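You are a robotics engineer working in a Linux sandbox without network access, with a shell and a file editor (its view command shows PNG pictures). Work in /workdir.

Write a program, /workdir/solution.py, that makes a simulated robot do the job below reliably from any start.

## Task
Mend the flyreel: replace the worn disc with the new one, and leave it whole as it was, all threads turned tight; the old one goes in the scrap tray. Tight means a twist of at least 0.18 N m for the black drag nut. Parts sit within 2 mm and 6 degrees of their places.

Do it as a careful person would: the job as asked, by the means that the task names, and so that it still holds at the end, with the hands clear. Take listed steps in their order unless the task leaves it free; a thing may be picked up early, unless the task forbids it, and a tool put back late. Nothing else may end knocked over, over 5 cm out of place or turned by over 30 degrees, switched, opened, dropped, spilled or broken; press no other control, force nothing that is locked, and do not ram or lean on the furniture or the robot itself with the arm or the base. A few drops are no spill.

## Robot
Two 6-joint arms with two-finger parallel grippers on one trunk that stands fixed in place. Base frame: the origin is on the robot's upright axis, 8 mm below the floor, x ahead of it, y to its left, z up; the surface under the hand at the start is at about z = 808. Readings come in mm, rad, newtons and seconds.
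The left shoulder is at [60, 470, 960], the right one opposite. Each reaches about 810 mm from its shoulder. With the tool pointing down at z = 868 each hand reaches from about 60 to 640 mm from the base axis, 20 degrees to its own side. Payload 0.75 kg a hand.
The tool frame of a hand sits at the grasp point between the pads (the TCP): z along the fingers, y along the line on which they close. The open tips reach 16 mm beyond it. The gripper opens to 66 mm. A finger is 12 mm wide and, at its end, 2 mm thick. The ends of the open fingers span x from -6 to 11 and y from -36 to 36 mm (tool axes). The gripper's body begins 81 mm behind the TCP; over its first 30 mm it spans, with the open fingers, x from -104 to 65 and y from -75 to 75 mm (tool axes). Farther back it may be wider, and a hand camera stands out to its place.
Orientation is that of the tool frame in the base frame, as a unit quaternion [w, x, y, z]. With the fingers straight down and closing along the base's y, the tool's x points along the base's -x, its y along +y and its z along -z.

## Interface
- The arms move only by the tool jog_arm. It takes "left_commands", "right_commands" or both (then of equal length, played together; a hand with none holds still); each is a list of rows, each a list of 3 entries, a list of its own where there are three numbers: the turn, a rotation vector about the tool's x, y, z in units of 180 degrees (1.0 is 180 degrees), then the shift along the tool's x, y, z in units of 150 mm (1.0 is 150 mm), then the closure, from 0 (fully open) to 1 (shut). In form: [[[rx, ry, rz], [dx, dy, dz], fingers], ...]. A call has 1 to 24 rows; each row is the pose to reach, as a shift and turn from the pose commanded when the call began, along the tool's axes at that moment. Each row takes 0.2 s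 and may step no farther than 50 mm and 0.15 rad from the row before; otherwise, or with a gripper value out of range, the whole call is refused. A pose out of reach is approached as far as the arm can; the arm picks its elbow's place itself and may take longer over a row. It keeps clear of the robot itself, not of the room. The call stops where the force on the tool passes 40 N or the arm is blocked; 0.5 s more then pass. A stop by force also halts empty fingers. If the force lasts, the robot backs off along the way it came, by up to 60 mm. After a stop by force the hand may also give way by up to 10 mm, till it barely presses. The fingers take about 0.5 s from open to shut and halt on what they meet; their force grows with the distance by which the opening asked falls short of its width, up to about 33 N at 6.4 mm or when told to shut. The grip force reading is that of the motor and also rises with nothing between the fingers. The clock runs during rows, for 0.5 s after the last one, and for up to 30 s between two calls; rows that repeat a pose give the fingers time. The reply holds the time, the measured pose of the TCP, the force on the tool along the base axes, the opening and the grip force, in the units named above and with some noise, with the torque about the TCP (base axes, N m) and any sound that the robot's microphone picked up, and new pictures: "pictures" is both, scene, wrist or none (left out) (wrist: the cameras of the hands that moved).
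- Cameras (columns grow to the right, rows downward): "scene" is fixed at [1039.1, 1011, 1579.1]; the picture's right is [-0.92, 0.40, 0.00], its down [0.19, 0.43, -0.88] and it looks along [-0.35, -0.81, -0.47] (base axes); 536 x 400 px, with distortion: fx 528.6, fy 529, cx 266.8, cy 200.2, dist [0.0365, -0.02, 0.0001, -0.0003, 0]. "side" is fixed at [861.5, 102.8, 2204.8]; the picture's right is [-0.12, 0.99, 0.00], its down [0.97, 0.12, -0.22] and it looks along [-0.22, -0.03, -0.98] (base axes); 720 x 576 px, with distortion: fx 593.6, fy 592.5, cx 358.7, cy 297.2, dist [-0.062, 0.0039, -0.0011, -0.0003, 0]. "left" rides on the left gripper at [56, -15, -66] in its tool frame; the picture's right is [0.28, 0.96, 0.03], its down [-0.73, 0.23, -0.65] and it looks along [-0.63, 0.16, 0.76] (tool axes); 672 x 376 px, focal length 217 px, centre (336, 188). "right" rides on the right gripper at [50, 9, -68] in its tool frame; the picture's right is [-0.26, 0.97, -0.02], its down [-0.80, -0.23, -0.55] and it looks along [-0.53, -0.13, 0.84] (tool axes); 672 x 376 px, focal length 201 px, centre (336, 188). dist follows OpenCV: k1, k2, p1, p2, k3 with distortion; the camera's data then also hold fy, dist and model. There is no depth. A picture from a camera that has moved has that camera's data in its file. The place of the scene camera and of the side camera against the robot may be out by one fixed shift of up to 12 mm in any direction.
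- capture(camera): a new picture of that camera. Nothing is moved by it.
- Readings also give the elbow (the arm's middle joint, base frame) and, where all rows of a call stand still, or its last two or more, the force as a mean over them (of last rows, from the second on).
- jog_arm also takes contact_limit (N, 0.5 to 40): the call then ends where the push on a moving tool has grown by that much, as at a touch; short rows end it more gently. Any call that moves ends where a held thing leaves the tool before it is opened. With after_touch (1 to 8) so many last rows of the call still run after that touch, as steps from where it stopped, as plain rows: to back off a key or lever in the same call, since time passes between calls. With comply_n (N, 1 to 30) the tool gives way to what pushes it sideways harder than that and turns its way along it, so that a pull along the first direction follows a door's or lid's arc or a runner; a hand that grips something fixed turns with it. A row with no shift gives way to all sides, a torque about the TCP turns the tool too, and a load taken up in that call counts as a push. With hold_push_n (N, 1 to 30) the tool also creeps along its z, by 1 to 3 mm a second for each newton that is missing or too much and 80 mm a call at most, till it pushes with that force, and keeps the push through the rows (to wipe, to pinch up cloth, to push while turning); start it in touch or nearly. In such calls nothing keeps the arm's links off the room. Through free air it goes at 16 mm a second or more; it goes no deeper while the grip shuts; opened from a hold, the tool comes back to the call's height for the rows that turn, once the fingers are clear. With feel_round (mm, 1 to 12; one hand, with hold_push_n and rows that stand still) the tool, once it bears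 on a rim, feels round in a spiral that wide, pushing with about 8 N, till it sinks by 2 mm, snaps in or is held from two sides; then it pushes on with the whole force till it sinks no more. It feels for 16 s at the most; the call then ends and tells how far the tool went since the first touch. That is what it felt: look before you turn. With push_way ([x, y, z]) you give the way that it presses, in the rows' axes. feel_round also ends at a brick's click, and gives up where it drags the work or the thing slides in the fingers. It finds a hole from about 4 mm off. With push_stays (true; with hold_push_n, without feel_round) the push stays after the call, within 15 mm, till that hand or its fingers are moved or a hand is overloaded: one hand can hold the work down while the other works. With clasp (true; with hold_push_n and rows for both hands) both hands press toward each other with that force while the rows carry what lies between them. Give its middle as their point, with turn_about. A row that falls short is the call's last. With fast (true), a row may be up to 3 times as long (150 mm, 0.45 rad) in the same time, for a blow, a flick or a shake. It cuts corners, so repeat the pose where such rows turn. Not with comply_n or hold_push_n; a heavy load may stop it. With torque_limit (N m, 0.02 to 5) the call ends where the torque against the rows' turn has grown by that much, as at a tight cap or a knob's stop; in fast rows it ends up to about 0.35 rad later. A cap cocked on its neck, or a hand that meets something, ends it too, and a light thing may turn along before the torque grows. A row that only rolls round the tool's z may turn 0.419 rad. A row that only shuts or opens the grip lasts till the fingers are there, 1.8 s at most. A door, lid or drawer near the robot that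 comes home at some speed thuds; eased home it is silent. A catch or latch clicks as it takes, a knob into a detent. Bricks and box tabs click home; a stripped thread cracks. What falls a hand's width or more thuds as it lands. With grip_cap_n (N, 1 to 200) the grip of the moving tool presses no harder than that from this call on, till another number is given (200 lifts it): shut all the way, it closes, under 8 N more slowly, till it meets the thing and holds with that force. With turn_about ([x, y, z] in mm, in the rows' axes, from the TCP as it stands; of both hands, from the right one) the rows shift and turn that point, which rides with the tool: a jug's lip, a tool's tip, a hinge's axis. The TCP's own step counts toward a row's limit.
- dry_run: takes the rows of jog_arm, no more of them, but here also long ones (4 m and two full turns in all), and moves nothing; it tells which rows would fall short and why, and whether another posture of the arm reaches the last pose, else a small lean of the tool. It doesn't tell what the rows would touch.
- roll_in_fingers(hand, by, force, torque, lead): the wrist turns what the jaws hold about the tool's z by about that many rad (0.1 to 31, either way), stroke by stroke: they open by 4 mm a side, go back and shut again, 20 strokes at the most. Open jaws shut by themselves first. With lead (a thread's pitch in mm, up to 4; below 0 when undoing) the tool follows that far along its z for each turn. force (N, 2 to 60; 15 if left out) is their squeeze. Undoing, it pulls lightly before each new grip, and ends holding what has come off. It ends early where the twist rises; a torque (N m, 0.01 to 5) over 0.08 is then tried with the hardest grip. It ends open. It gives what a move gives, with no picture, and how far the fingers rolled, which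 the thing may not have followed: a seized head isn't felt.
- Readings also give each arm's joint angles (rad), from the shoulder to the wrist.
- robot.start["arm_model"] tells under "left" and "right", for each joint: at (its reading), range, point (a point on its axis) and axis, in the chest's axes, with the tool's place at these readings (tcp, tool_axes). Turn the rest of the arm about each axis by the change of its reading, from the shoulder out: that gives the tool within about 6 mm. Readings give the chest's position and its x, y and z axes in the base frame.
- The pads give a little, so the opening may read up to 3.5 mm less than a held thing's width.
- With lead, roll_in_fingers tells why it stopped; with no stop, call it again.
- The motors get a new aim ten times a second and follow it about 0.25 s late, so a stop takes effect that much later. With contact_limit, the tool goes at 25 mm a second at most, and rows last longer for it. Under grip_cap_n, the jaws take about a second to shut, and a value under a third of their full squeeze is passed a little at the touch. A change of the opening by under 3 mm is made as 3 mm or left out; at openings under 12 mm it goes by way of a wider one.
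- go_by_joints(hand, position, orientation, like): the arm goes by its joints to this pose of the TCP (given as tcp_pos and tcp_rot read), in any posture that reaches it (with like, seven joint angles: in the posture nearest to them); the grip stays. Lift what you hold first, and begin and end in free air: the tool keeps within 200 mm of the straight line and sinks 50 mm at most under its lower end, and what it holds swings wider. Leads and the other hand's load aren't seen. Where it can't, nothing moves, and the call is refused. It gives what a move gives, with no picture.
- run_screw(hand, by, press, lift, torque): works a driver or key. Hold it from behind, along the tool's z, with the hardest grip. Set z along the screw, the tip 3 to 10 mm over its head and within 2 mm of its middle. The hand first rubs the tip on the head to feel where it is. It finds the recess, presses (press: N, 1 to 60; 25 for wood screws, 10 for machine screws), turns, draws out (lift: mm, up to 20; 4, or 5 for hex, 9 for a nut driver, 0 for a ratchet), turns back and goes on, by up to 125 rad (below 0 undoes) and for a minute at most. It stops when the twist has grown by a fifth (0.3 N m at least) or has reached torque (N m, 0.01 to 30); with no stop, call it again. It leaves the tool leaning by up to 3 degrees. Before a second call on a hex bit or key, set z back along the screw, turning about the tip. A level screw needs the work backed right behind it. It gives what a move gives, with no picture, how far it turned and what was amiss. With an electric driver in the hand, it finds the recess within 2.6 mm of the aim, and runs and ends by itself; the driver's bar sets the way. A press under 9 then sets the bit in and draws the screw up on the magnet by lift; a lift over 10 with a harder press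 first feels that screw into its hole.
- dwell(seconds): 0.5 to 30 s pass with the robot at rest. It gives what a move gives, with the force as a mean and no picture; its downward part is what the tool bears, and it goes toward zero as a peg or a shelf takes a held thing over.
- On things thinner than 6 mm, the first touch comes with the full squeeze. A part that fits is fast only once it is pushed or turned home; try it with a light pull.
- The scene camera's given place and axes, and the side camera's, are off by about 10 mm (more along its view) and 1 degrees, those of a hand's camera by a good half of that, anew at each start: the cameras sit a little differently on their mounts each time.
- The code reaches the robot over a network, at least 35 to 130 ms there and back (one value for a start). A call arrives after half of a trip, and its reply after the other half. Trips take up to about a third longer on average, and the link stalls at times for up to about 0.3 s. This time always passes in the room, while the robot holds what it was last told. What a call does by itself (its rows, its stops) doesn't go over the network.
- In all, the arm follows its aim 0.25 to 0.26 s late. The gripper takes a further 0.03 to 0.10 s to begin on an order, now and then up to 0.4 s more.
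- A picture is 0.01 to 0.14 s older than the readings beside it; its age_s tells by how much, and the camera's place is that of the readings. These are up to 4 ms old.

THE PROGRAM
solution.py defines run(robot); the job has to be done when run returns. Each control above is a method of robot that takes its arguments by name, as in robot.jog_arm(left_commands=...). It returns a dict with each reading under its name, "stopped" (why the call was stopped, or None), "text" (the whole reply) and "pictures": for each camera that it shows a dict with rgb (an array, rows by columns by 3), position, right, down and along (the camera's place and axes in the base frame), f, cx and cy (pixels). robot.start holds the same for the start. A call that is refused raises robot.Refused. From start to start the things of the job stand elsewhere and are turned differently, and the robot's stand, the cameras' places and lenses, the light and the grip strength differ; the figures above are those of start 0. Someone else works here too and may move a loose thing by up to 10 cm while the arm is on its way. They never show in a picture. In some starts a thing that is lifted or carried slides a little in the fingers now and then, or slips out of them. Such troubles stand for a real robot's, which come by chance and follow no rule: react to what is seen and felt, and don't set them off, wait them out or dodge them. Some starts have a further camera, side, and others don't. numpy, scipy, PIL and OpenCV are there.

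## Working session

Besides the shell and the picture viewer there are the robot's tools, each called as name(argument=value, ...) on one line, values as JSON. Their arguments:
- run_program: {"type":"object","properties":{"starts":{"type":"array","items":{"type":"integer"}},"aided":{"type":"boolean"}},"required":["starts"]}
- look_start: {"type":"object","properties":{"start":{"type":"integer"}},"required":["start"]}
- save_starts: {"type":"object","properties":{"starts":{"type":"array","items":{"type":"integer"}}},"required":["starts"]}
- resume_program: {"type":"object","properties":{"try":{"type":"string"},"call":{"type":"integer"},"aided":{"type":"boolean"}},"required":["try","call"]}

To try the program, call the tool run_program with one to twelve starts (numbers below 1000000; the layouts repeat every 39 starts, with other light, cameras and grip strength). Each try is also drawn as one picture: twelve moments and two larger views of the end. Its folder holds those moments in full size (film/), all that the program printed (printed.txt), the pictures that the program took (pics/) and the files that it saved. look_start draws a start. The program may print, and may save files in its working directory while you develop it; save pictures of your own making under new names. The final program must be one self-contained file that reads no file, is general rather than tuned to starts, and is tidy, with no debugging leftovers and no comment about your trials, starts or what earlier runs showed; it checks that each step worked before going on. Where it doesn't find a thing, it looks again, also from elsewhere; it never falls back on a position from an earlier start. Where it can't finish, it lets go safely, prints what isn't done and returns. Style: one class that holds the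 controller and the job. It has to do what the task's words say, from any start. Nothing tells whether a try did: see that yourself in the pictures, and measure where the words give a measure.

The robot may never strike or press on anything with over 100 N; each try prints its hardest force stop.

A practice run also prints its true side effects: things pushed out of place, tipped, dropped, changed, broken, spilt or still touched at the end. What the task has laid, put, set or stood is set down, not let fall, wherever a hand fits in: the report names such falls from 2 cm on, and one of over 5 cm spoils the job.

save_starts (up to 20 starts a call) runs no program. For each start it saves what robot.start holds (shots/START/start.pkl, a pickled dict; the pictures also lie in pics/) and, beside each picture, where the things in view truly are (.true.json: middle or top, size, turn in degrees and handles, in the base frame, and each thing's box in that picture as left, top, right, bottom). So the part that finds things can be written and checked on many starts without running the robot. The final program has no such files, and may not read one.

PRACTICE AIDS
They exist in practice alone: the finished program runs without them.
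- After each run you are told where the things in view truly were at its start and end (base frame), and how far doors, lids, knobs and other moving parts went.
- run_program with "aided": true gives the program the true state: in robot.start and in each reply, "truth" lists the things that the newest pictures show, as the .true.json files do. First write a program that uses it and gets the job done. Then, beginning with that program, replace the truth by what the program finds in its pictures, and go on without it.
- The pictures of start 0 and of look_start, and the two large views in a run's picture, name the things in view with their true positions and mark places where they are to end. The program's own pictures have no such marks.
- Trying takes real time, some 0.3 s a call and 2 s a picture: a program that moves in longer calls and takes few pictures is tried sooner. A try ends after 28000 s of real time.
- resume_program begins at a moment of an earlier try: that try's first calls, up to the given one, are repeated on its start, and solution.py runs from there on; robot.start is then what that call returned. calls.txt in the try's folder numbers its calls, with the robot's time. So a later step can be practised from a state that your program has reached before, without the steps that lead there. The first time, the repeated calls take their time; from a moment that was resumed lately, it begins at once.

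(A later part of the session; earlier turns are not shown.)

```bash
cd /workdir; wc dev/*.py; cat dev/head.py
```

```text
    29     71   1365 dev/a.py
    27     76   1698 dev/b.py
   795   4633  40959 dev/body.py
    31    115   2415 dev/c.py
     9     44    634 dev/calls.py
    26     67   1199 dev/common.py
    25     58   1553 dev/d.py
    17     37   1077 dev/e.py
     8     26    379 dev/ed.py
    11     49    384 dev/exp.py
    16     46    754 dev/f.py
    26     71   1693 dev/g.py
    71    176   3958 dev/geo.py
     7     22    429 dev/h.py
   379   2284  17212 dev/head.py
   103    262   5943 dev/job1.py
    52    147   2620 dev/kin.py
    26     55   1157 dev/lag.py
     2     11     92 dev/lag2.py
    83    581   4903 dev/mot.py
    17     56    925 dev/off.py
    15     44    721 dev/pics.py
    12     35    579 dev/rec.py
    27    203   1645 dev/resume.py
     8     65    751 dev/sum.py
    17     43    915 dev/t1.py
    17     58   1232 dev/t2.py
    14     32    780 dev/t3.py
    67    542   4249 dev/trace.py
    85    413   4554 dev/vis.py
  2022  10322 106775 total
"""Replace the worn drag disc of a fly reel.

Lengths are in mm, angles in rad, and poses are 4 x 4 matrices in the base frame.
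A part's frame lies in the middle of its underside, with z along its bore.
Parts are found by fitting their outlines to the pictures of the hand cameras.
"""
from itertools import permutations
from types import SimpleNamespace as Bag

import cv2
import numpy as np
from numpy.linalg import inv, norm
from scipy.optimize import least_squares
from scipy.spatial.transform import Rotation

UP = np.array([0.0, 0.0, 1.0])
DOWN = np.diag([-1.0, 1.0, -1.0])  # tool axes with the fingers pointing down
JOINTS = [0, 1, 3, 4, 5, 6]  # the joint readings that move
TIP = 15.5  # from the TCP to the fingertips
HAND = 200.0  # from the wrist to the TCP
REACH = 590.0  # from the shoulder to the wrist, short of a straight elbow
MOST_LEAN = 0.33  # of the fingers, while they carry a part
STROKE = 2.85  # the wrist rolls this far to either side
JIG = 6.0  # thickness of the plate under the reel
SPINDLE = 57.2  # height of the spindle's tip over that plate
NUT_HOME = 47.6  # height of the tight nut over that plate
PITCH = 1.0  # of the nut's thread
TIGHT = 0.25  # N m: the 0.18 that are asked for, and a margin
TRAY = (96, 120, 23)  # the scrap tray's width, length and height
CELL = 2.0  # the map of the bench: size of a cell, and the cells' x and y
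MAP = np.stack(np.meshgrid(np.arange(120, 720, CELL), np.arange(-520, 520, CELL)), -1)


# ---------------------------------------------------------------- geometry

def rot(vector):
    return cv2.Rodrigues(np.asarray(vector, float))[0]


def frame(position=(0, 0, 0), axes=np.eye(3)):
    pose = np.eye(4)
    pose[:3, :3], pose[:3, 3] = axes, position
    return pose


def apply(pose, points):
    return np.asarray(points, float) @ pose[:3, :3].T + pose[:3, 3]


def step(motion):
    """The pose of a shift and a rotation vector."""
    return frame(motion[:3], rot(motion[3:]))


def twist(pose):
    """The shift and the rotation vector of a pose."""
    return np.r_[pose[:3, 3], Rotation.from_matrix(pose[:3, :3]).as_rotvec()]


def gap(start, end):
    """The shift and the turn from one pose to another, along the base axes."""
    return twist(frame(end[:3, 3] - start[:3, 3], end[:3, :3] @ start[:3, :3].T))


def raised(pose, height):
    return frame(height * UP) @ pose


def bearing(vector):
    return np.arctan2(vector[1], vector[0])


def wrap(angle):
    return (angle + np.pi) % (2 * np.pi) - np.pi


def upright(pose):
    return frame(pose[:3, 3], rot(bearing(pose[:, 0]) * UP))


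def tilt(pose):
    return np.arccos(np.clip(pose[2, 2], -1, 1))


def square_axes(axes):
    return Rotation.from_matrix(np.array(axes).T).as_matrix()


def forward(arm, joints):
    """The tool's pose and the Jacobian at these joint angles."""
    pose, axes, points = np.eye(4), [], []
    for axis, point, angle in zip(arm.axes, arm.points, joints - arm.at):
        axes.append(pose[:3, :3] @ axis)
        points.append(apply(pose, point))
        turn = rot(axis * angle)
        pose = pose @ frame(point - turn @ point, turn)
    pose = pose @ arm.home
    return pose, np.vstack([np.cross(axes, pose[:3, 3] - points).T, np.transpose(axes)])


def inverse(arm, goal, joints, frozen=(), lever=200.0):
    """The joint angles that come nearest to a pose; a turn counts as at that lever."""
    joints, weight = np.array(joints, float), np.repeat([1.0, lever], 3)
    for _ in range(60):
        pose, jacobian = forward(arm, joints)
        jacobian = jacobian * weight[:, None]
        jacobian[:, list(frozen)] = 0
        change = np.linalg.solve(jacobian.T @ jacobian + np.eye(6), jacobian.T @ (weight * gap(pose, goal)))
        joints += change * min(1, 0.3 / (np.abs(change).max() + 1e-12))
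        joints[2] = max(joints[2], 0.25)
        if np.abs(change).max() < 1e-5:
            break
    return joints


def posture(arm, point, lean=0.0, roll=0.0):
    """The tool at a point, its fingers leaning away from the shoulder, the wrist rolled."""
    return frame(point, rot(bearing(point - arm.shoulder) * UP) @ rot([0, -lean, 0]) @ rot(roll * UP) @ DOWN)


def stretch(arm, pose):
    """How far the wrist is from the shoulder."""
    return norm(apply(pose, [0, 0, -HAND]) - arm.shoulder)


def least_lean(arm, points, reach=REACH):
    """The least lean of the fingers at which the TCP gets to these points."""
    way = np.asarray(points) - arm.shoulder
    far = norm(way, axis=-1)
    angle = np.arcsin(np.clip((far ** 2 + HAND ** 2 - reach ** 2) / (2 * HAND * far), -1, 1))
    return np.maximum(angle + np.arcsin(way[..., 2] / far), 0)


# ---------------------------------------------------------------- shapes

def circle(radius, z, count, x=0.0, y=0.0):
    """Points of a level circle, each with its tangent."""
    angle = (np.arange(count) + 0.5) * 2 * np.pi / count
    cos, sin = np.cos(angle), np.sin(angle)
    return np.c_[x + radius * cos, y + radius * sin, np.full(count, z), -sin, cos, np.zeros(count)]


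def segment(start, end, count):
    """Points of a straight edge, each with its tangent."""
    way = end - start
    return np.c_[start + way * (np.arange(count)[:, None] + 0.5) / count, np.tile(way / norm(way), (count, 1))]


def shape(curves, solids=(), scale=1.0, knurled=False):
    """Edges, and the upright cylinders (x, y, radius, bottom, top) that may hide them.

    Of the knurled black nut only a rough outline shows, against a lighter and warmer ground.
    """
    edges = np.vstack(curves)
    edges[:, :3] *= scale
    return Bag(edges=edges, solids=scale * np.array(solids, float), knurled=knurled)


def spool_shape(scale):
    curves = [circle(45.3, 27.7, 90), circle(5.6, 46, 14, 37.6)]
    for k in range(24):
        ring, hole = (25.67, 4.5) if k % 2 else (37.6, 3.55)
        if k % 12:
            curves.append(circle(hole, 27.7, 9, ring * np.cos(k * np.pi / 12), ring * np.sin(k * np.pi / 12)))
    return shape(curves, [(0, 0, 15.5, 27.7, 38.9), (0, 0, 13.3, 38.9, 58), (37.6, 0, 5.5, 27.7, 46)], scale)


def disc_shape(scale):
    return shape([circle(30.9, 3.5, 80), circle(16.1, 3.5, 40), circle(9.7, 16, 30)], [(0, 0, 9.8, 0, 16)], scale)


def nut_shape(scale):
    return shape([circle(12.92, 17.5, 70), circle(12.72, 6.3, 50)], [(0, 0, 12.6, 6.3, 17.5)], scale, True)


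def housing_shape(scale):
    return shape([circle(49.1, 11, 100), circle(47.1, 11, 60), circle(2.07, 57.2, 12)], (), scale)


def finger_shape():
    curves = []
    for side in (-1, 1):
        near, far, outer = np.array([[7.9, 33, 15], [-1.4, 33, 15], [7.9, 35.6, 15]]) * [1, side, 1]
        curves += [segment(near, far, 12), segment(far, far + [-9.6, side * 2.45, -30], 24),
                   segment(outer, outer + [5.7, side * 9.6, -25], 24)]
    return shape(curves)


# ---------------------------------------------------------------- pictures

def edge_grain(lab):
    """The direction along the edge at each pixel, its angle doubled; short where there is no edge."""
    soft = cv2.GaussianBlur(lab, (0, 0), 0.8)
    across, down = cv2.Sobel(soft, cv2.CV_32F, 1, 0) / 8, cv2.Sobel(soft, cv2.CV_32F, 0, 1) / 8
    grain = np.dstack([(down ** 2 - across ** 2).sum(2), -2 * (across * down).sum(2)])
    return grain / (norm(grain, axis=2, keepdims=True) + 9)


def make_view(picture):
    """A picture with its colours, the directions of its edges and its camera."""
    lab = cv2.cvtColor(picture["rgb"].astype(np.float32) / 255, cv2.COLOR_RGB2Lab)
    return Bag(rgb=picture["rgb"], lab=cv2.GaussianBlur(lab, (0, 0), 0.6),
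               grain=edge_grain(lab), clear=np.ones(lab.shape[:2], np.float32),
               focal=picture["f"], centre=np.array([picture["cx"], picture["cy"]]) - 0.5,
               pose=frame(picture["position"], square_axes([picture[k] for k in ("right", "down", "along")])))


def pixels(view, points):
    return view.centre + view.focal * points[..., :2] / np.maximum(points[..., 2:], 1)


def sample(image, places):
    places = places.astype(np.float32)
    return cv2.remap(image, places[..., 0], places[..., 1], cv2.INTER_LINEAR)


def mask_fingers(view, mount, width):
    """Mark the fingers and the picture's border as showing nothing."""
    hull = np.array([[-2, 0, 16], [8.5, 0, 16], [-2, 3.5, 16], [8.5, 3.5, 16], [-27, 5, -60], [26, 3, -60],
                     [-27, 48, -60], [26, 48, -60], [27, 75, -50], [0, 75, -80]]) + [0, width / 2, 0]
    for side in (-1, 1):
        corners = pixels(view, apply(inv(mount), hull * [1, side, 1])).clip(-9000, 9000)
        cv2.fillConvexPoly(view.clear, cv2.convexHull(corners.round().astype(np.int32)), 0)
    view.clear = cv2.erode(view.clear, np.ones((7, 7)), borderType=cv2.BORDER_CONSTANT, borderValue=0)
    view.grain *= view.clear[..., None]


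def facing(pose, form):
    """The edges of a shape, posed in the camera's frame, that it does not hide itself."""
    eye = inv(pose)[:3, 3]
    rays = form.edges[:, :3] - eye
    climb = np.where(np.abs(rays[:, 2]) < 1e-6, 1e-6, rays[:, 2])
    hidden = np.zeros(len(rays), bool)
    for x, y, radius, bottom, top in form.solids:
        span = np.outer([bottom + 0.05 - eye[2], top - 0.05 - eye[2]], 1 / climb)
        first, last = np.sort(span.clip(0, 2 if form.knurled else 1), 0)
        origin = eye[:2] - [x, y]
        nearest = np.clip(-(rays[:, :2] @ origin) / ((rays[:, :2] ** 2).sum(1) + 1e-9), first, last)
        hidden |= (last > first) & (norm(origin + nearest[:, None] * rays[:, :2], axis=1) < radius - 0.02)
    return form.edges[~hidden]


def project(view, pose, edges):
    """Edge points in the camera's frame, their pixels and their tangents in the picture."""
    points = apply(pose, edges[:, :3])
    places = pixels(view, points)
    tangents = pixels(view, points + 0.1 * edges[:, 3:] @ pose[:3, :3].T) - places
    return points, places, tangents / (norm(tangents, axis=1, keepdims=True) + 1e-9)


def doubled(tangents):
    """Directions with their angle doubled, so that their sign does not count."""
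    return np.c_[tangents[:, 0] ** 2 - tangents[:, 1] ** 2, 2 * tangents[:, 0] * tangents[:, 1]]


def grid(across, height):
    """Shifts that fill these bounds, the sparser the wider they are."""
    line = np.linspace(-across, across, 2 * int(2.3 * np.sqrt(across)) + 1)
    heights = np.linspace(-height, height, 2 * int(height / 4) + 1) if height >= 4 else [0]
    return np.stack(np.meshgrid(line, line, heights), -1).reshape(-1, 3)


def search(view, pose, form, shifts, turns=((0, 0, 0),)):
    """Of these shifts and turns of a pose in the camera's frame, the one that lies best on edges."""
    grain, best = cv2.GaussianBlur(view.grain, (0, 0), 1.5), []
    for turn in turns:
        turned = frame(axes=rot(turn))
        edges = facing(pose @ turned, form)
        points, _, tangents = project(view, pose @ turned, edges)
        found = sample(grain, pixels(view, (points + (shifts @ pose[:3, :3].T)[:, None]).astype(np.float32)))
        score = found.reshape(len(shifts), -1) @ doubled(tangents).ravel() / len(edges)
        best.append((score.max(), pose @ frame(shifts[score.argmax()]) @ turned))
    return max(best, key=lambda entry: entry[0])[1]


def refine(view, pose, form, doubt, expected=None):
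    """Pull a shape onto the edges near it; doubt tells how far it may be from the expected pose."""
    expected = pose if expected is None else expected
    prior = np.diag(1 / np.square(doubt))
    for reach in (4, 3, 2, 2, 1.5, 1.5):
        edges = facing(pose, form)
        edges = edges[sample(view.clear, project(view, pose, edges)[1][None])[0] > 0.9]
        if len(edges) < 12:
            return Bag(pose=pose, share=0.0, seen=0.0)
        points, places, tangents = project(view, pose, edges)
        normals = np.c_[tangents[:, 1], -tangents[:, 0]]
        offsets = np.arange(-reach - 1, reach + 1.01, 0.25)
        colours = sample(view.lab, places[:, None] + normals[:, None] * offsets[:, None])
        jumps, offsets = colours[:, 8:] - colours[:, :-8], offsets[5:-5]
        jumps = jumps @ [-0.8, -0.2, -0.55] if form.knurled else norm(jumps, axis=2)
        peaks = jumps[:, 1:-1] * (jumps[:, 1:-1] >= jumps[:, 2:]) * (jumps[:, 1:-1] > jumps[:, :-2])
        pick = (peaks * np.exp(-0.5 * (offsets / reach) ** 2)).argmax(1)
        error = offsets[pick]
        grain = sample(view.grain, (places + normals * error[:, None])[None])[0]
        usable = peaks[np.arange(len(pick)), pick] > 6
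        usable &= (grain * doubled(tangents)).sum(1) > (0.3 if form.knurled else 0.7) * norm(grain, axis=1)
        slope = view.focal / points[:, 2:] * np.c_[normals, -(normals * points[:, :2]).sum(1) / points[:, 2]]
        slope = slope @ pose[:3, :3]
        jacobian, change = np.c_[slope, np.cross(edges[:, :3], slope)], np.zeros(6)
        back = prior @ twist(inv(pose) @ expected)
        for spread in reach / np.arange(1, 5):
            weight = usable / (1 + ((error - jacobian @ change) / spread) ** 2) ** 2 / max(spread, 0.5) ** 2
            information = jacobian.T @ (weight[:, None] * jacobian)
            change = np.linalg.solve(information + prior, jacobian.T @ (weight * error) + back)
        pose = pose @ step(change)
    matched = usable & (np.abs(error - jacobian @ change) < 0.8 + 0.15 * form.knurled * view.focal / points[:, 2])
    return Bag(pose=pose, information=information, share=matched.mean(), seen=len(edges) / len(facing(pose, form)))


def top_view(view, height):
    """The colours of the map's cells at a height, and how steeply each is seen (0: not at all)."""
    rays = apply(inv(view.pose), np.dstack([MAP, np.full(MAP.shape[:2], height)]))
    places = pixels(view, rays)
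    steep = (view.pose[2, 3] - height) / norm(rays, axis=2)
    return sample(view.lab, places), steep * (sample(view.clear, places) > 0.9) * (steep > 0.45)


def steepest(layers, otherwise):
    """Join the (values, steepness) maps of several views."""
    values, steep = np.array(layers).swapaxes(0, 1)
    return np.where(steep.max(0) > 0, np.take_along_axis(values, steep.argmax(0)[None], 0)[0], otherwise)


def round_things(view, height, radii, count):
    """The places where a view shows concentric level circles best."""
    colours, steep = top_view(view, height)
    grain = edge_grain(colours) * (steep > 0)[..., None]
    x, y = CELL * np.mgrid[-28:29, -28:29][::-1]
    rings = sum(np.exp(-0.5 * ((np.hypot(x, y) - radius) / 1.8) ** 2) for radius in radii)
    angle = 2 * np.arctan2(y, x)
    score = -sum(cv2.filter2D(grain[..., k], -1, rings * wave(angle) / rings.sum()) for k, wave in enumerate((np.cos, np.sin)))
    peaks = np.where(score == cv2.dilate(score, np.ones((15, 15))), score, 0).ravel()
    return [MAP.reshape(-1, 2)[k] for k in np.argsort(-peaks)[:count] if peaks[k] > 0.1]


def rough_cells(views, height):
    """The map's cells that are unseen or lie on the border of something."""
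    layers = []
    for view in views:
        colours, steep = top_view(view, height)
        plain = cv2.medianBlur((colours * [1.5, 2, 2] + [0, 100, 80]).clip(0, 255).astype(np.uint8), 7)
        spread = cv2.morphologyEx(plain, cv2.MORPH_GRADIENT, np.ones((5, 5))).astype(float)
        layers.append((norm(spread, axis=2), cv2.erode(steep, np.ones((9, 9)))))
    spread = steepest(layers, 255)
    _, labels = cv2.connectedComponents((spread > 23).astype(np.uint8))
    return np.isin(labels, labels[spread > 34])


def redness(lab):
    return 66 * (lab[..., 1] - 0.3 * lab[..., 2]) / (np.maximum(lab[..., 0], 30) + 16)


def match_tray(views, height, last=None):
    """The best pose of the red tray, how much of it is in view, and how much of that fits."""
    layers = []
    for view in views:
        colours, steep = top_view(view, height + TRAY[2])
        layers.append((np.sign(redness(colours) - view.arm.red_level), steep))
    red = steepest(layers, 0).astype(np.float32)
    x, y = CELL * np.mgrid[-48:49, -48:49][::-1]
    best = []
    for yaw in np.radians(np.arange(0, 180, 4)) + (0 if last is None else bearing(last[:, 0])):
        outside = np.maximum(np.abs(x * np.cos(yaw) + y * np.sin(yaw)) - TRAY[0] / 2,
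                             np.abs(y * np.cos(yaw) - x * np.sin(yaw)) - TRAY[1] / 2)
        pattern = (np.clip(-outside / 4, -1, 1) * (outside < 12)).astype(np.float32)
        score = cv2.filter2D(red, -1, pattern, borderType=cv2.BORDER_CONSTANT)
        if last is not None:
            score -= np.minimum(2 * norm(MAP - last[:2, 3], axis=2), 50)
        best.append((score.max(), np.unravel_index(score.argmax(), score.shape), yaw, pattern))
    _, (row, column), yaw, pattern = max(best, key=lambda entry: entry[0])
    votes = np.pad(red, 48)[row:row + 97, column:column + 97] * pattern
    inside = votes[pattern > 0]
    return Bag(pose=frame([*MAP[row, column], height], rot(yaw * UP)), seen=inside.sum() / pattern[pattern > 0].sum(),
               share=min(votes.sum() / (np.abs(votes).sum() + 1), inside.sum() / (np.abs(inside).sum() + 1)))


def weights(information, floor):
    """The matrix that scales a fit's error to standard deviations, none better than floor."""
    return np.linalg.cholesky(inv(inv(information + 1e-6 * np.eye(6)) + np.diag(np.square(floor)))).T
```

```bash
cd /workdir; sed -n 1,520p dev/body.py
```

```text
class ReelMender:
    """Drives the two arms and does the job."""

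    def __init__(self, robot):
        self.robot = robot
        self.arms = [self.make_arm("left", 1), self.make_arm("right", -1)]
        self.read(robot.start)
        for arm in self.arms:
            arm.mount = arm.given_mount = inv(arm.pose) @ make_view(robot.start["pictures"][arm.name]).pose
        self.main = self.busy = self.arms[0]  # the arm nearer to the reel, and the arm at work
        self.bench = 800.0  # height of the bench, rough until the cameras are calibrated
        self.home = None  # the foot of the spindle as it was found, with x toward the crank knob
        self.tray = None
        self.friction = 0.0  # of the main arm's last joint, N m
        self.parts = [Bag(name=name, pose=None, fallen=False) for name in ("reel", "spool", "drag nut", "worn disc", "new disc")]
        self.reel, self.spool, self.nut, self.worn, self.new = self.parts
        self.set_scale(1.02)

    def make_arm(self, name, side):
        model, chest = self.robot.start["arm_model"][name], np.array(self.robot.start["chest position"])
        axes, points = np.array(model["axis"])[JOINTS], np.array(model["point"])[JOINTS] + chest
        return Bag(name=name, side=side, at=np.array(model["at"])[JOINTS], points=points, shoulder=points[1],
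                   axes=axes / norm(axes, axis=1, keepdims=True),
                   home=frame(model["tcp"] + chest, square_axes(model["tool_axes"])),
                   offset=np.zeros(6),  # true joint angles less their readings
                   play=np.array([3, 14, 8, 2, 2, 2]) * 1e-3,  # how far a moving joint trails its aim
                   lag=np.zeros(6),  # the joints' aims less their readings
                   closure=0.0, held=None, views=[], sightings=[], fingers=None)

    def set_scale(self, scale):
        """Size the parts: outer radius, height, width and TCP height of the grip, height of the seat."""
        self.scale = scale
        disc = (disc_shape, 34, 16, 20, 20.8, 4, 3.5, (32.3, 16.1))
        sizes = [(housing_shape, 49, SPINDLE, 7, 30, 0, 11, (49,)), (spool_shape, 45.5, 46, 30.4, 45, 9, 27.7, (45.3,)),
                 (nut_shape, 13.5, 18.2, 26, 21, 52.3, 13, (14,)), disc, disc]
        for part, (form, *lengths, rings) in zip(self.parts, sizes):
            part.radius, part.height, part.width, part.grasp, part.seat, part.ring_height = scale * np.array(lengths)
            part.form, part.rings = form(scale), scale * np.array(rings)

    # ------------------------------------------------------------ motion

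    def read(self, reply):
        """Take in the readings; the tool's pose sharpens the rounded joint angles."""
        self.reply = reply
        weight = 1 / np.repeat([0.08, 0.001], 3)
        for arm in self.arms:
            joints = np.array(reply[arm.name + "_joint angles"])[JOINTS]
            pose, jacobian = forward(arm, joints)
            axes = Rotation.from_quat(np.roll(reply[arm.name + "_tcp_rot"], -1)).as_matrix()
            error, jacobian = weight * gap(pose, frame(reply[arm.name + "_tcp_pos"], axes)), weight[:, None] * jacobian
            arm.joints = joints + np.linalg.solve(jacobian.T @ jacobian + np.eye(6) / 5e-4 ** 2, jacobian.T @ error)
            arm.pose = forward(arm, arm.joints + arm.offset)[0]
            arm.width = reply[arm.name + "_width"]

    def jog(self, arm, motions, **options):
        """Play rows of shifts and turns; False if the call was cut short."""
        rows = [[list(motion[3:] / np.pi), list(motion[:3] / 150), arm.closure] for motion in motions]
        self.read(self.robot.jog_arm(**{arm.name + "_commands": rows}, **options))
        stopped = self.reply["stopped"] or ""
        if stopped:
            arm.lag = np.zeros(6)
        if arm.held and ("left the tool" in stopped or arm.width < arm.held.width / 2):
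            part, arm.held = arm.held, None
            part.pose, part.fallen = self.resting(part, arm.pose @ part.in_hand), True
            raise InterruptedError(f"the {part.name} slipped out of the fingers")
        if "left the tool" in stopped:
            raise InterruptedError("the fingers slid off")
        return not stopped

    def follow(self, arm, path, touch=False, lead=1.0):
        """Go through joint angles, with each aim led by that share of the joint's play."""
        start = last = arm.joints
        origin, lag, motions = inv(forward(arm, start + arm.lag)[0]), arm.lag.clip(-arm.play, arm.play), []
        for joints in path:
            way, last = np.sign(joints - last) * (np.abs(joints - last) > 3e-4), joints
            lag = np.where(way, way * np.maximum(way * lag, lead * arm.play), lag)
            motions.append(twist(origin @ forward(arm, joints + lag)[0]))
        if not self.jog(arm, motions):
            return False
        arm.lag = last + lag - arm.joints
        if not touch:
            moved = (arm.joints - start) * np.sign(lag) > 0.0015
            arm.lag = np.where(moved, np.sign(lag) * arm.play, arm.lag.clip(-arm.play, arm.play))
        return True

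    def move(self, arm, goal, pace=25.0, touch=False):
        """Go in a straight line, by pace mm a row."""
        start, origin = arm.joints + arm.offset, arm.pose[:3, 3]
        heading = bearing(goal[:3, 3] - arm.shoulder)
        swing = wrap(heading - bearing(origin - arm.shoulder)) * arm.axes[0, 2]
        end = inverse(arm, goal, np.r_[start[0] + swing, start[1:5], wrap(bearing(-goal[:, 0]) - heading) * self.spin(arm)])
        count = int(np.ceil(max(norm(goal[:3, 3] - origin) / pace, (norm(end[3:] - start[3:]) + abs(swing)) / 0.12,
                                norm(gap(arm.pose, goal)[3:]) / 0.09, 1)))
        path = []
        for share in np.arange(1, count + 1) / count:
            joints = start + share * (end - start)
            pose = frame(origin + share * (goal[:3, 3] - origin), forward(arm, joints)[0][:3, :3])
            path.append(inverse(arm, pose, joints) - arm.offset)
        return all(self.follow(arm, path[k:k + 24], touch) for k in range(0, count, 24))

    @staticmethod
    def spin(arm):
        """1 if the last joint turns a hand that points down anticlockwise, else -1."""
        return -np.sign(arm.axes[5] @ arm.home[:3, 2])

    def settle(self, arm, goal, across=0.9, along=2.0, tries=6):
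        """Close in on a pose, by the wrist where that will do, since it sticks least."""
        def near(error, share=1.0):
            return norm(error[:2]) < across * share ** 3 and abs(error[2]) < along * share and norm(error[3:]) < 0.025 * share

        for _ in range(tries):
            error = gap(arm.pose, goal)
            if near(error):
                break
            if norm(error[:3]) > 10 or norm(error[3:]) > 0.06:
                self.move(arm, goal, 10)
                continue
            for frozen in ((0, 1, 2), (1, 2), (1,), ()):
                joints = inverse(arm, goal, arm.joints + arm.offset, frozen, 40)
                if near(gap(forward(arm, joints)[0], goal), 0.8):
                    break
            self.follow(arm, [arm.joints + 0.75 * (joints - arm.offset - arm.joints)], lead=0.5)

    def lower(self, arm, goal, push=2):
        """Go down to a pose or onto what is in the way; returns the height that is left."""
        for more in (0, 3, 6):
            self.move(arm, raised(goal, -push - more), 5, touch=True)
            if arm.pose[2, 3] < goal[2, 3] + 1.2:
                break
        return arm.pose[2, 3] - goal[2, 3]

    def rise(self, arm, height):
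        """Go straight up till the TCP is that high; at the end of its reach the hand draws in."""
        goal = raised(arm.pose, height + 3 - arm.pose[2, 3])
        while stretch(arm, goal) > REACH + 11:
            goal[:2, 3] += 0.002 * (arm.shoulder - goal[:3, 3])[:2]
        for _ in range(3):
            if arm.pose[2, 3] < height - 2:
                self.move(arm, goal, 8)

    def travel(self, arm, goal):
        """Go to a pose over the top of all that lies between."""
        start, way = arm.pose[:2, 3], (goal - arm.pose)[:2, 3]
        top = self.bench + 36
        for part in self.parts:
            if part.pose is not None and part is not arm.held:
                nearest = start + way * np.clip((part.pose[:2, 3] - start) @ way / (way @ way + 1e-9), 0, 1)
                if norm(part.pose[:2, 3] - nearest) < part.radius + 55:
                    top = max(top, part.pose[2, 3] + part.height)
        height = top + 11 + (norm(arm.held.in_hand[:3, 3]) if arm.held else TIP + 8)
        self.rise(arm, height)
        if abs(self.wrist(arm)) > 1:
            self.roll(arm, -self.wrist(arm))
        over = raised(goal, max(height - goal[2, 3], 0))
        if not (self.move(arm, over) or self.move(arm, over, 10)):
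            raise InterruptedError(f"the {arm.name} arm was stopped on its way")
        if height > goal[2, 3] + 2:
            self.settle(arm, over, 3, 8)
            self.move(arm, goal, 10)

    def roll(self, arm, angle, pace=0.35, **options):
        """Turn the last joint alone, anticlockwise as seen from above; False if cut short."""
        count = int(np.ceil(abs(angle) / pace))
        return all(self.jog(arm, [np.r_[0, 0, 0, 0, 0, -angle * k / count] for k in range(1, min(count - done, 24) + 1)], **options)
                   for done in range(0, count, 24))

    def wrist(self, arm):
        return arm.joints[5] * self.spin(arm)

    def grip(self, arm, width):
        """Set the opening, after taking the strain out of the joints."""
        slack = twist(inv(forward(arm, arm.joints + arm.lag)[0]) @ forward(arm, arm.joints)[0])
        arm.lag = np.zeros(6)
        self.jog(arm, [slack])
        arm.held, arm.closure = None, float(np.clip(1 - width / 66, 0, 1))
        self.jog(arm, [np.zeros(6)])

    def park(self, arm):
        goal = frame([230, 400 * arm.side, self.bench + 270], DOWN)
        if norm(gap(arm.pose, goal)[:3]) > 40:
            self.travel(arm, goal)

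    def call_in(self, arm):
        """Make room for an arm."""
        self.park(self.arms[arm is self.arms[0]])
        self.busy = arm

    def measure_play(self, arm):
        """Swing the joints to and fro to learn how far friction holds them back."""
        swing, lost = np.array([0.025, -0.055, 0.05, 0.04, -0.04, 0.04]), []
        play, arm.play = arm.play, np.zeros(6)
        for sign in (1, -1, 1, -1):
            start = arm.joints
            self.follow(arm, [start + sign * swing * share for share in (0.4, 0.7, 0.9, 1)])
            lost.append((start + sign * swing - arm.joints) * np.sign(sign * swing))
        play[1:3] = 0.54 * np.median(lost[1:], 0)[1:3].clip(0.005, 0.05)
        arm.play = play

    # ------------------------------------------------------------ seeing

    def look(self, arm):
        view = make_view(self.robot.capture(camera=arm.name)["pictures"][arm.name])
        view.arm, view.joints = arm, inverse(arm, view.pose @ inv(arm.given_mount), arm.joints)
        view.pose = forward(arm, view.joints + arm.offset)[0] @ arm.mount
        mask_fingers(view, arm.mount, arm.width)
        return view

    def survey(self, arm, out=130):
        """Look over this arm's half of the bench from high up."""
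        self.call_in(arm)
        arm.views = []
        for x, lean in ((250, 0.0), (350, 0.09), (400, 0.31)):
            self.travel(arm, frame([x, out * arm.side, self.bench + 280], rot([0, -lean, 0]) @ DOWN))
            if arm.closure:
                self.grip(arm, 66)
            arm.views.append(self.look(arm))
        arm.red_level = np.percentile(np.concatenate([redness(view.lab)[view.clear > 0] for view in arm.views]), 80) + 11

    @staticmethod
    def fit(view, form, pose, across, height, lean, turns=((0, 0, 0),)):
        """Fit a shape whose pose is known within these bounds."""
        expected = inv(view.pose) @ pose
        start = search(view, expected, form, grid(across, height), turns)
        found = refine(view, start, form, [across, across, height, lean, lean, 0.2], frame(expected[:3, 3], start[:3, :3]))
        found.relative, found.pose = found.pose, view.pose @ found.pose
        return found

    def find_knob(self, view, pose):
        """The spool's pose turned by whole holes so that its x points at the black crank knob."""
        poses = [pose @ frame(axes=rot(k * np.pi / 6 * UP)) for k in range(12)]
        places = pixels(view, np.array([apply(inv(view.pose) @ p, self.scale * circle(2, 35, 6, 37.6)[:, :3]) for p in poses]))
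        colours = sample(view.lab, places).mean(1)
        shade = colours[:, 0] + norm(colours[:, 1:], axis=1) + 200 * (sample(view.clear, places).min(1) < 0.9)
        return poses[shade.argmin()] if shade.min() < 50 else pose

    def scan(self, views, part, height):
        """The best match for a part that lies anywhere in these views at about that height."""
        turns = np.outer(np.radians(np.arange(-15, 15, 5)) if part is self.spool else [0], UP)
        others = [other.pose for other in self.parts if other is not part and other.pose is not None and other.width == part.width]
        best = Bag(merit=0.55, pose=None)
        for view in views:
            for place in round_things(view, height + part.ring_height, part.rings, 4):
                found = self.fit(view, part.form, frame([*place, height]), 6, 1 if part is self.nut else 10, 0.03, turns)
                found.merit, found.view = found.share * min(1, found.seen / 0.8), view
                if found.merit > best.merit and all(norm(other[:2, 3] - place) > 30 for other in others):
                    best = found
        if part is self.spool and best.pose is not None:
            return self.find_knob(best.view, best.pose)
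        return best.pose

    def surveys(self):
        """The last views of the bench, then new ones from other places."""
        for out in (None, 130, 20, 260):
            for arm in self.arms if out else ():
                self.survey(arm, out)
            yield self.arms[0].views + self.arms[1].views

    def hunt(self, part):
        """Search the whole bench for a part."""
        for count, views in enumerate(self.surveys()):
            pose = self.scan(views, part, self.bench + 5 * (part is not self.nut)) if count or part.pose is None else None
            if pose is not None:
                part.pose = pose
                return
        raise RuntimeError(f"the {part.name} is nowhere to be seen")

    def hunt_tray(self):
        for count, views in enumerate(self.surveys()):
            found = match_tray(views, self.bench)
            if found.share > 0.6 and found.seen > 0.5 and (count or self.tray is None):
                self.tray = found.pose
                return
        raise RuntimeError("the scrap tray is nowhere to be seen")

    def calibrate(self, arm):
        """Look at the spool from several sides, and at the fingers, to learn where camera and hand truly are."""
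        self.call_in(arm)
        pictures = []
        for roll, lean, back, side in ((0, 0.35, 120, 0), (1, 0.26, 80, -25), (1.75, 0.44, 85, 0),
                                       (0, 0.52, 80, 30), (-0.9, 0.17, 72, 10), (-1.75, 0.35, 85, 0)):
            flange = apply(self.spool.pose, self.spool.ring_height * UP)
            poses = [posture(arm, flange, lean + more, roll * arm.side) @ frame([-8, -side * arm.side, -back - 60 * more])
                     for more in np.arange(0, 0.6, 0.05)]
            self.move(arm, next((pose for pose in poses if stretch(arm, pose) < REACH - 10), poses[-1]))
            if not pictures:
                self.measure_play(arm)
            view = self.look(arm)
            pictures.append(view.rgb)
            turns = np.outer(np.radians([-10, -5, 0, 5, 10]), UP)
            found = self.fit(view, self.spool.form, self.spool.pose, 15 if arm.sightings else 51, 12, 0.1, turns)
            found = self.fit(view, self.spool.form, found.pose, 3, 5, 0.1)
            if found.share > 0.6 and found.seen > 0.5:
                found.relative[:3, 3] /= self.scale
                arm.sightings.append((view.joints, found.relative, weights(found.information, np.repeat([0.3, 0.003], 3))))
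                self.adjust()
        if len(arm.sightings) < 4:
            raise InterruptedError(f"the {arm.name} camera did not make out the spool")
        still = np.dstack([np.median(pictures, 0).max(2)] * 3)
        view = make_view(dict(self.robot.start["pictures"][arm.name], rgb=still))
        view.pose = arm.mount
        found = self.fit(view, finger_shape(), np.eye(4), 4, 6, 0.007)
        if found.share > 0.6:
            arm.fingers = (found.relative, weights(found.information, [0.3, 0.3, 0.5, 0.005, 0.005, 0.005]))
            self.adjust()

    def adjust(self):
        """Find the joints' offsets, the cameras' mounts and the spool's pose and size that suit all sightings."""
        doubt = np.r_[[0.01, 0.008, 0.012, 0.03, 0.03, 0.06, 4, 4, 7, 0.007, 0.007, 0.007] * 2, 60, 60, 60, 0.3, 0.03]
        origin = upright(self.spool.pose)

        def misfit(guess):
            values, errors = guess * doubt, [guess]
            self.spool.pose, self.scale = origin @ step(np.r_[values[24:27], 0, 0, values[27]]), 1.02 + values[28]
            for arm, own in zip(self.arms, values[:24].reshape(2, 12)):
                arm.offset, arm.mount = own[:6], arm.given_mount @ step(own[6:])
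                for joints, relative, weight in arm.sightings:
                    seen = forward(arm, joints + arm.offset)[0] @ arm.mount @ frame(relative[:3, 3] * self.scale, relative[:3, :3])
                    errors.append(weight @ twist(inv(seen) @ self.spool.pose))
                if arm.fingers:
                    errors.append(arm.fingers[1] @ twist(inv(arm.mount @ arm.fingers[0])))
            return np.concatenate(errors)

        misfit(least_squares(misfit, np.zeros(29), method="lm", max_nfev=150).x)
        self.set_scale(self.scale)
        self.read(self.reply)
        for view in self.arms[0].views + self.arms[1].views:
            view.pose = forward(view.arm, view.joints + view.arm.offset)[0] @ view.arm.mount

    def measure(self, view, part, across=9):
        """Renew a part's pose from a close view; False if it is not there."""
        turns = np.outer(np.radians([-10, -5, 0, 5, 10, 15]) if part is self.spool else [0], UP)
        height, lean = (0.3, 0.003) if part is self.nut else (4, 0.015)
        found = self.fit(view, part.form, upright(part.pose), across, height, lean, turns)
        if found.share > 0.5 and found.seen > 0.4:
            part.pose = found.pose
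            return True
        return False

    def hover(self, arm, point):
        """Go over a point with the empty hand and look down."""
        self.call_in(arm)
        self.travel(arm, posture(arm, point, least_lean(arm, point)))
        if arm.closure:
            self.grip(arm, 66)
        return self.look(arm)

    def look_around(self, arm, place):
        """Views to all sides from over a place."""
        point, views = np.r_[place[:2], self.bench + 160], []
        self.travel(arm, posture(arm, point, least_lean(arm, point)))
        for roll in (2, -2, 0):
            self.roll(arm, roll - self.wrist(arm))
            views.append(self.look(arm))
        return views

    def locate(self, arm, part):
        """Look at a part from close by; if it is not there, find it and return False."""
        view = self.hover(arm, part.pose[:3, 3] + (part.grasp + 50) * UP)
        if self.measure(view, part):
            if part is self.spool:
                part.pose = self.find_knob(view, part.pose)
            return True
        pose = self.scan(self.look_around(arm, part.pose[:3, 3]), part, self.bench)
        if pose is None:
            self.hunt(part)
        else:
            part.pose = pose
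        return False

    def sight_reel(self, view):
        """Renew the reel's pose, by the spool if that covers it."""
        covered = self.on_spindle(self.spool)
        if not self.measure(view, self.spool if covered else self.reel):
            raise InterruptedError("the reel is not where it was")
        if covered:
            self.reel.pose = self.spool.pose @ frame(-self.spool.seat * UP)

    def gauge_nut(self, view):
        """The height of the nut on the spindle, as it would be on a reel of nominal size; NaN if it is not on it."""
        self.sight_reel(view)
        rim = Bag(edges=self.nut.form.edges[:70], solids=self.nut.form.solids, knurled=True)
        foot = inv(view.pose) @ self.reel.pose
        foot = foot @ frame(axes=rot(bearing(inv(foot)[:, 3]) * UP))
        found = max((refine(view, foot @ frame(height * self.scale * UP), rim, [0.02, 0.5, 3, 1e-3, 1e-3, 1e-3])
                     for height in np.arange(47, 58, 2)), key=lambda entry: entry.share)
        if found.share < 0.55:
            return np.nan
        self.nut.pose = view.pose @ found.pose
        return (inv(self.reel.pose) @ self.nut.pose)[2, 3] / self.scale

    def on_spindle(self, part):
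        return norm((part.pose - self.reel.pose)[:2, 3]) < 9

    def in_tray(self, places, margin):
        return (np.abs((places - self.tray[:2, 3]) @ self.tray[:2, :2]) < np.array(TRAY[:2]) / 2 + margin).all(-1)

    def resting(self, part, pose):
        """Where a part comes to rest if it is let go at this pose."""
        if norm((pose - self.reel.pose)[:2, 3]) < 9:
            return frame(apply(self.reel.pose, part.seat * UP), upright(pose)[:3, :3])
        return frame([*pose[:2, 3], self.bench + 4 * self.in_tray(pose[:2, 3], 0)], upright(pose)[:3, :3])

    def place_of(self, part):
        """Where a part has been put: on the "reel", in the "tray", on the "bench", or None of these."""
        if part.fallen:
            return None
        if self.on_spindle(part):
            return "reel" if (part.pose - self.home)[2, 3] < part.seat + 4 else None
        if self.in_tray(part.pose[:2, 3], part.radius):
            return "tray" if self.in_tray(part.pose[:2, 3], -25) else None
        return "bench" if norm((part.pose - self.home)[:2, 3]) > self.reel.radius + part.radius else None

    # ------------------------------------------------------------ planning

    def lean_for(self, arm, part, places):
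        """The lean that lets an arm lift a part clear at these places."""
        height = self.home[2, 3] + SPINDLE * self.scale + 12 + part.grasp
        return least_lean(arm, np.insert(places, 2, height, -1), REACH + 10 * (part is self.nut))

    def carriers(self, part, target):
        """The arm that takes a part to its target, or the two that pass it on by way of the bench."""
        ends = np.array([part.pose[:2, 3], {"tray": self.tray, "reel": self.home, "bench": part.pose}[target][:2, 3]])
        leans = np.array([self.lean_for(arm, part, ends) + 1e-4 * norm(ends - arm.shoulder[:2], axis=1) - 0.06 for arm in self.arms])
        if part is self.nut and (target == "reel" or self.on_spindle(part)):
            leans[int(self.main is self.arms[0]), 1] = 9
        if leans.max(1).min() < MOST_LEAN or leans[:, 0].argmin() == leans[:, 1].argmin():
            return [self.arms[leans.max(1).argmin()]]
        return [self.arms[k] for k in leans.argmin(0)]

    def free_spot(self, part, arms):
        """A place on the bare bench that these arms reach, and that leaves room for the parts still to come."""
        rough = rough_cells(self.arms[0].views + self.arms[1].views, self.bench) | self.in_tray(MAP, 6)
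        room = CELL * cv2.distanceTransform((~rough).astype(np.uint8), cv2.DIST_L2, 5) + 3
        away = norm(MAP - self.home[:2, 3], axis=2)
        _, areas = cv2.connectedComponents((room > 22).astype(np.uint8))
        room *= np.isin(areas, areas[(away < 140) & (areas > 0)]) & (away > 95)
        wants = [(part, arms)]
        for other, target in zip(self.parts, ("reel", "bench", "bench", "tray", "reel")):
            if other is not part:
                room = np.minimum(room, norm(MAP - other.pose[:2, 3], axis=2) - max(other.radius, 25))
                needed = self.carriers(other, target)
                if len(needed) == 2 or target == "bench" and self.on_spindle(other):
                    wants.append((other, needed))
        best = Bag(merit=-np.inf)
        for order in permutations(wants):
            left, total = room, 0
            for other, needed in order:
                spare = left - max(other.radius, 28)
                merit = np.interp(spare, [-50, 2, 16], [-5000, 0, 120]) - away
                for arm in needed:
                    merit -= np.interp(self.lean_for(arm, other, MAP), [0, 0.2, MOST_LEAN, 1], [0, 40, 130, 5000])
                    merit -= 10 * np.maximum(280 - norm(MAP - arm.shoulder[:2], axis=2), 0)
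                cell = np.unravel_index(merit.argmax(), merit.shape)
                left, total = np.minimum(left, norm(MAP - MAP[cell], axis=2) - max(other.radius, 25)), total + merit[cell]
                if other is part:
                    place, clear = np.r_[MAP[cell], self.bench], spare[cell]
            if total > best.merit:
                best = Bag(merit=total, place=place, clear=clear)
        if best.clear < -5:
            raise InterruptedError(f"there is no room on the bench for the {part.name}")
        return best.place

    # ------------------------------------------------------------ handling

    def grasp(self, arm, part, lean, roll=0.0):
        """From over a part, take it between the fingers."""
        self.grip(arm, part.width + 14)
        goal = posture(arm, apply(part.pose, (part.grasp + 6 * lean) * UP), lean, roll)
        self.move(arm, raised(goal, 20), 12)
        self.settle(arm, raised(goal, 20), 1.5, 4)
        view = self.look(arm)
        if not (self.gauge_nut(view) > 0 if part is self.nut and self.on_spindle(part) else self.measure(view, part, 4)):
            raise InterruptedError(f"the {part.name} is no longer under the hand")
        goal[:3, 3] = apply(part.pose, (part.grasp + 6 * lean) * UP)
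        goal[:2, 3] -= 9 * goal[:2, 2]
        self.move(arm, goal, 6)
        self.settle(arm, goal, 1.2, 1.6, 4)
        self.shut_on(arm, part)
        pose = inv(arm.pose) @ part.pose
        pose[1, 3] = 0
        part.pose = arm.pose @ pose
        self.measure(self.look(arm), part, 3)
        arm.held, part.in_hand, part.fallen = part, inv(arm.pose) @ part.pose, False
        part.heading = bearing(part.pose[:, 0]) - bearing(part.pose[:3, 3] - arm.shoulder)

    def shut_on(self, arm, part):
        self.grip(arm, 0)
        if abs(arm.width - part.width + 0.8) > 2.4:
            self.grip(arm, max(arm.width, part.width) + 14)
            raise InterruptedError(f"the fingers missed the {part.name}")

    def check_hold(self, arm):
        """See how the held part sits in the fingers by now; returns the view, with the part masked."""
        part, view = arm.held, self.look(arm)
        height, lean = (0.4, 0.005) if part is self.nut else (2, 0.02)
        found = self.fit(view, part.form, arm.pose @ part.in_hand, 1, height, lean)
        if found.share < 0.75:
            slid = self.fit(view, part.form, arm.pose @ part.in_hand, 7, 8, 0.1, np.outer(np.arange(-4, 5) * 0.08, part.in_hand[1, :3]))
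            found = slid if slid.share > found.share + 0.1 else found
        if found.share < 0.45:
            raise InterruptedError(f"the {part.name} has slid in the fingers")
        part.in_hand = inv(arm.pose) @ found.pose
        return view

    def holding_at(self, arm, place):
        """The tool's pose that has the held part upright at a place."""
        yaw = bearing(place - arm.shoulder) + arm.held.heading
        return frame(place, rot(yaw * UP)) @ inv(arm.held.in_hand)

    def release(self, arm):
        part = arm.held
        part.pose = upright(arm.pose @ part.in_hand)
        self.grip(arm, part.width + 14)

    def set_down(self, arm, place):
        """Stand the held part at a place."""
        self.travel(arm, self.holding_at(arm, place + 40 * UP))
        self.check_hold(arm)
```

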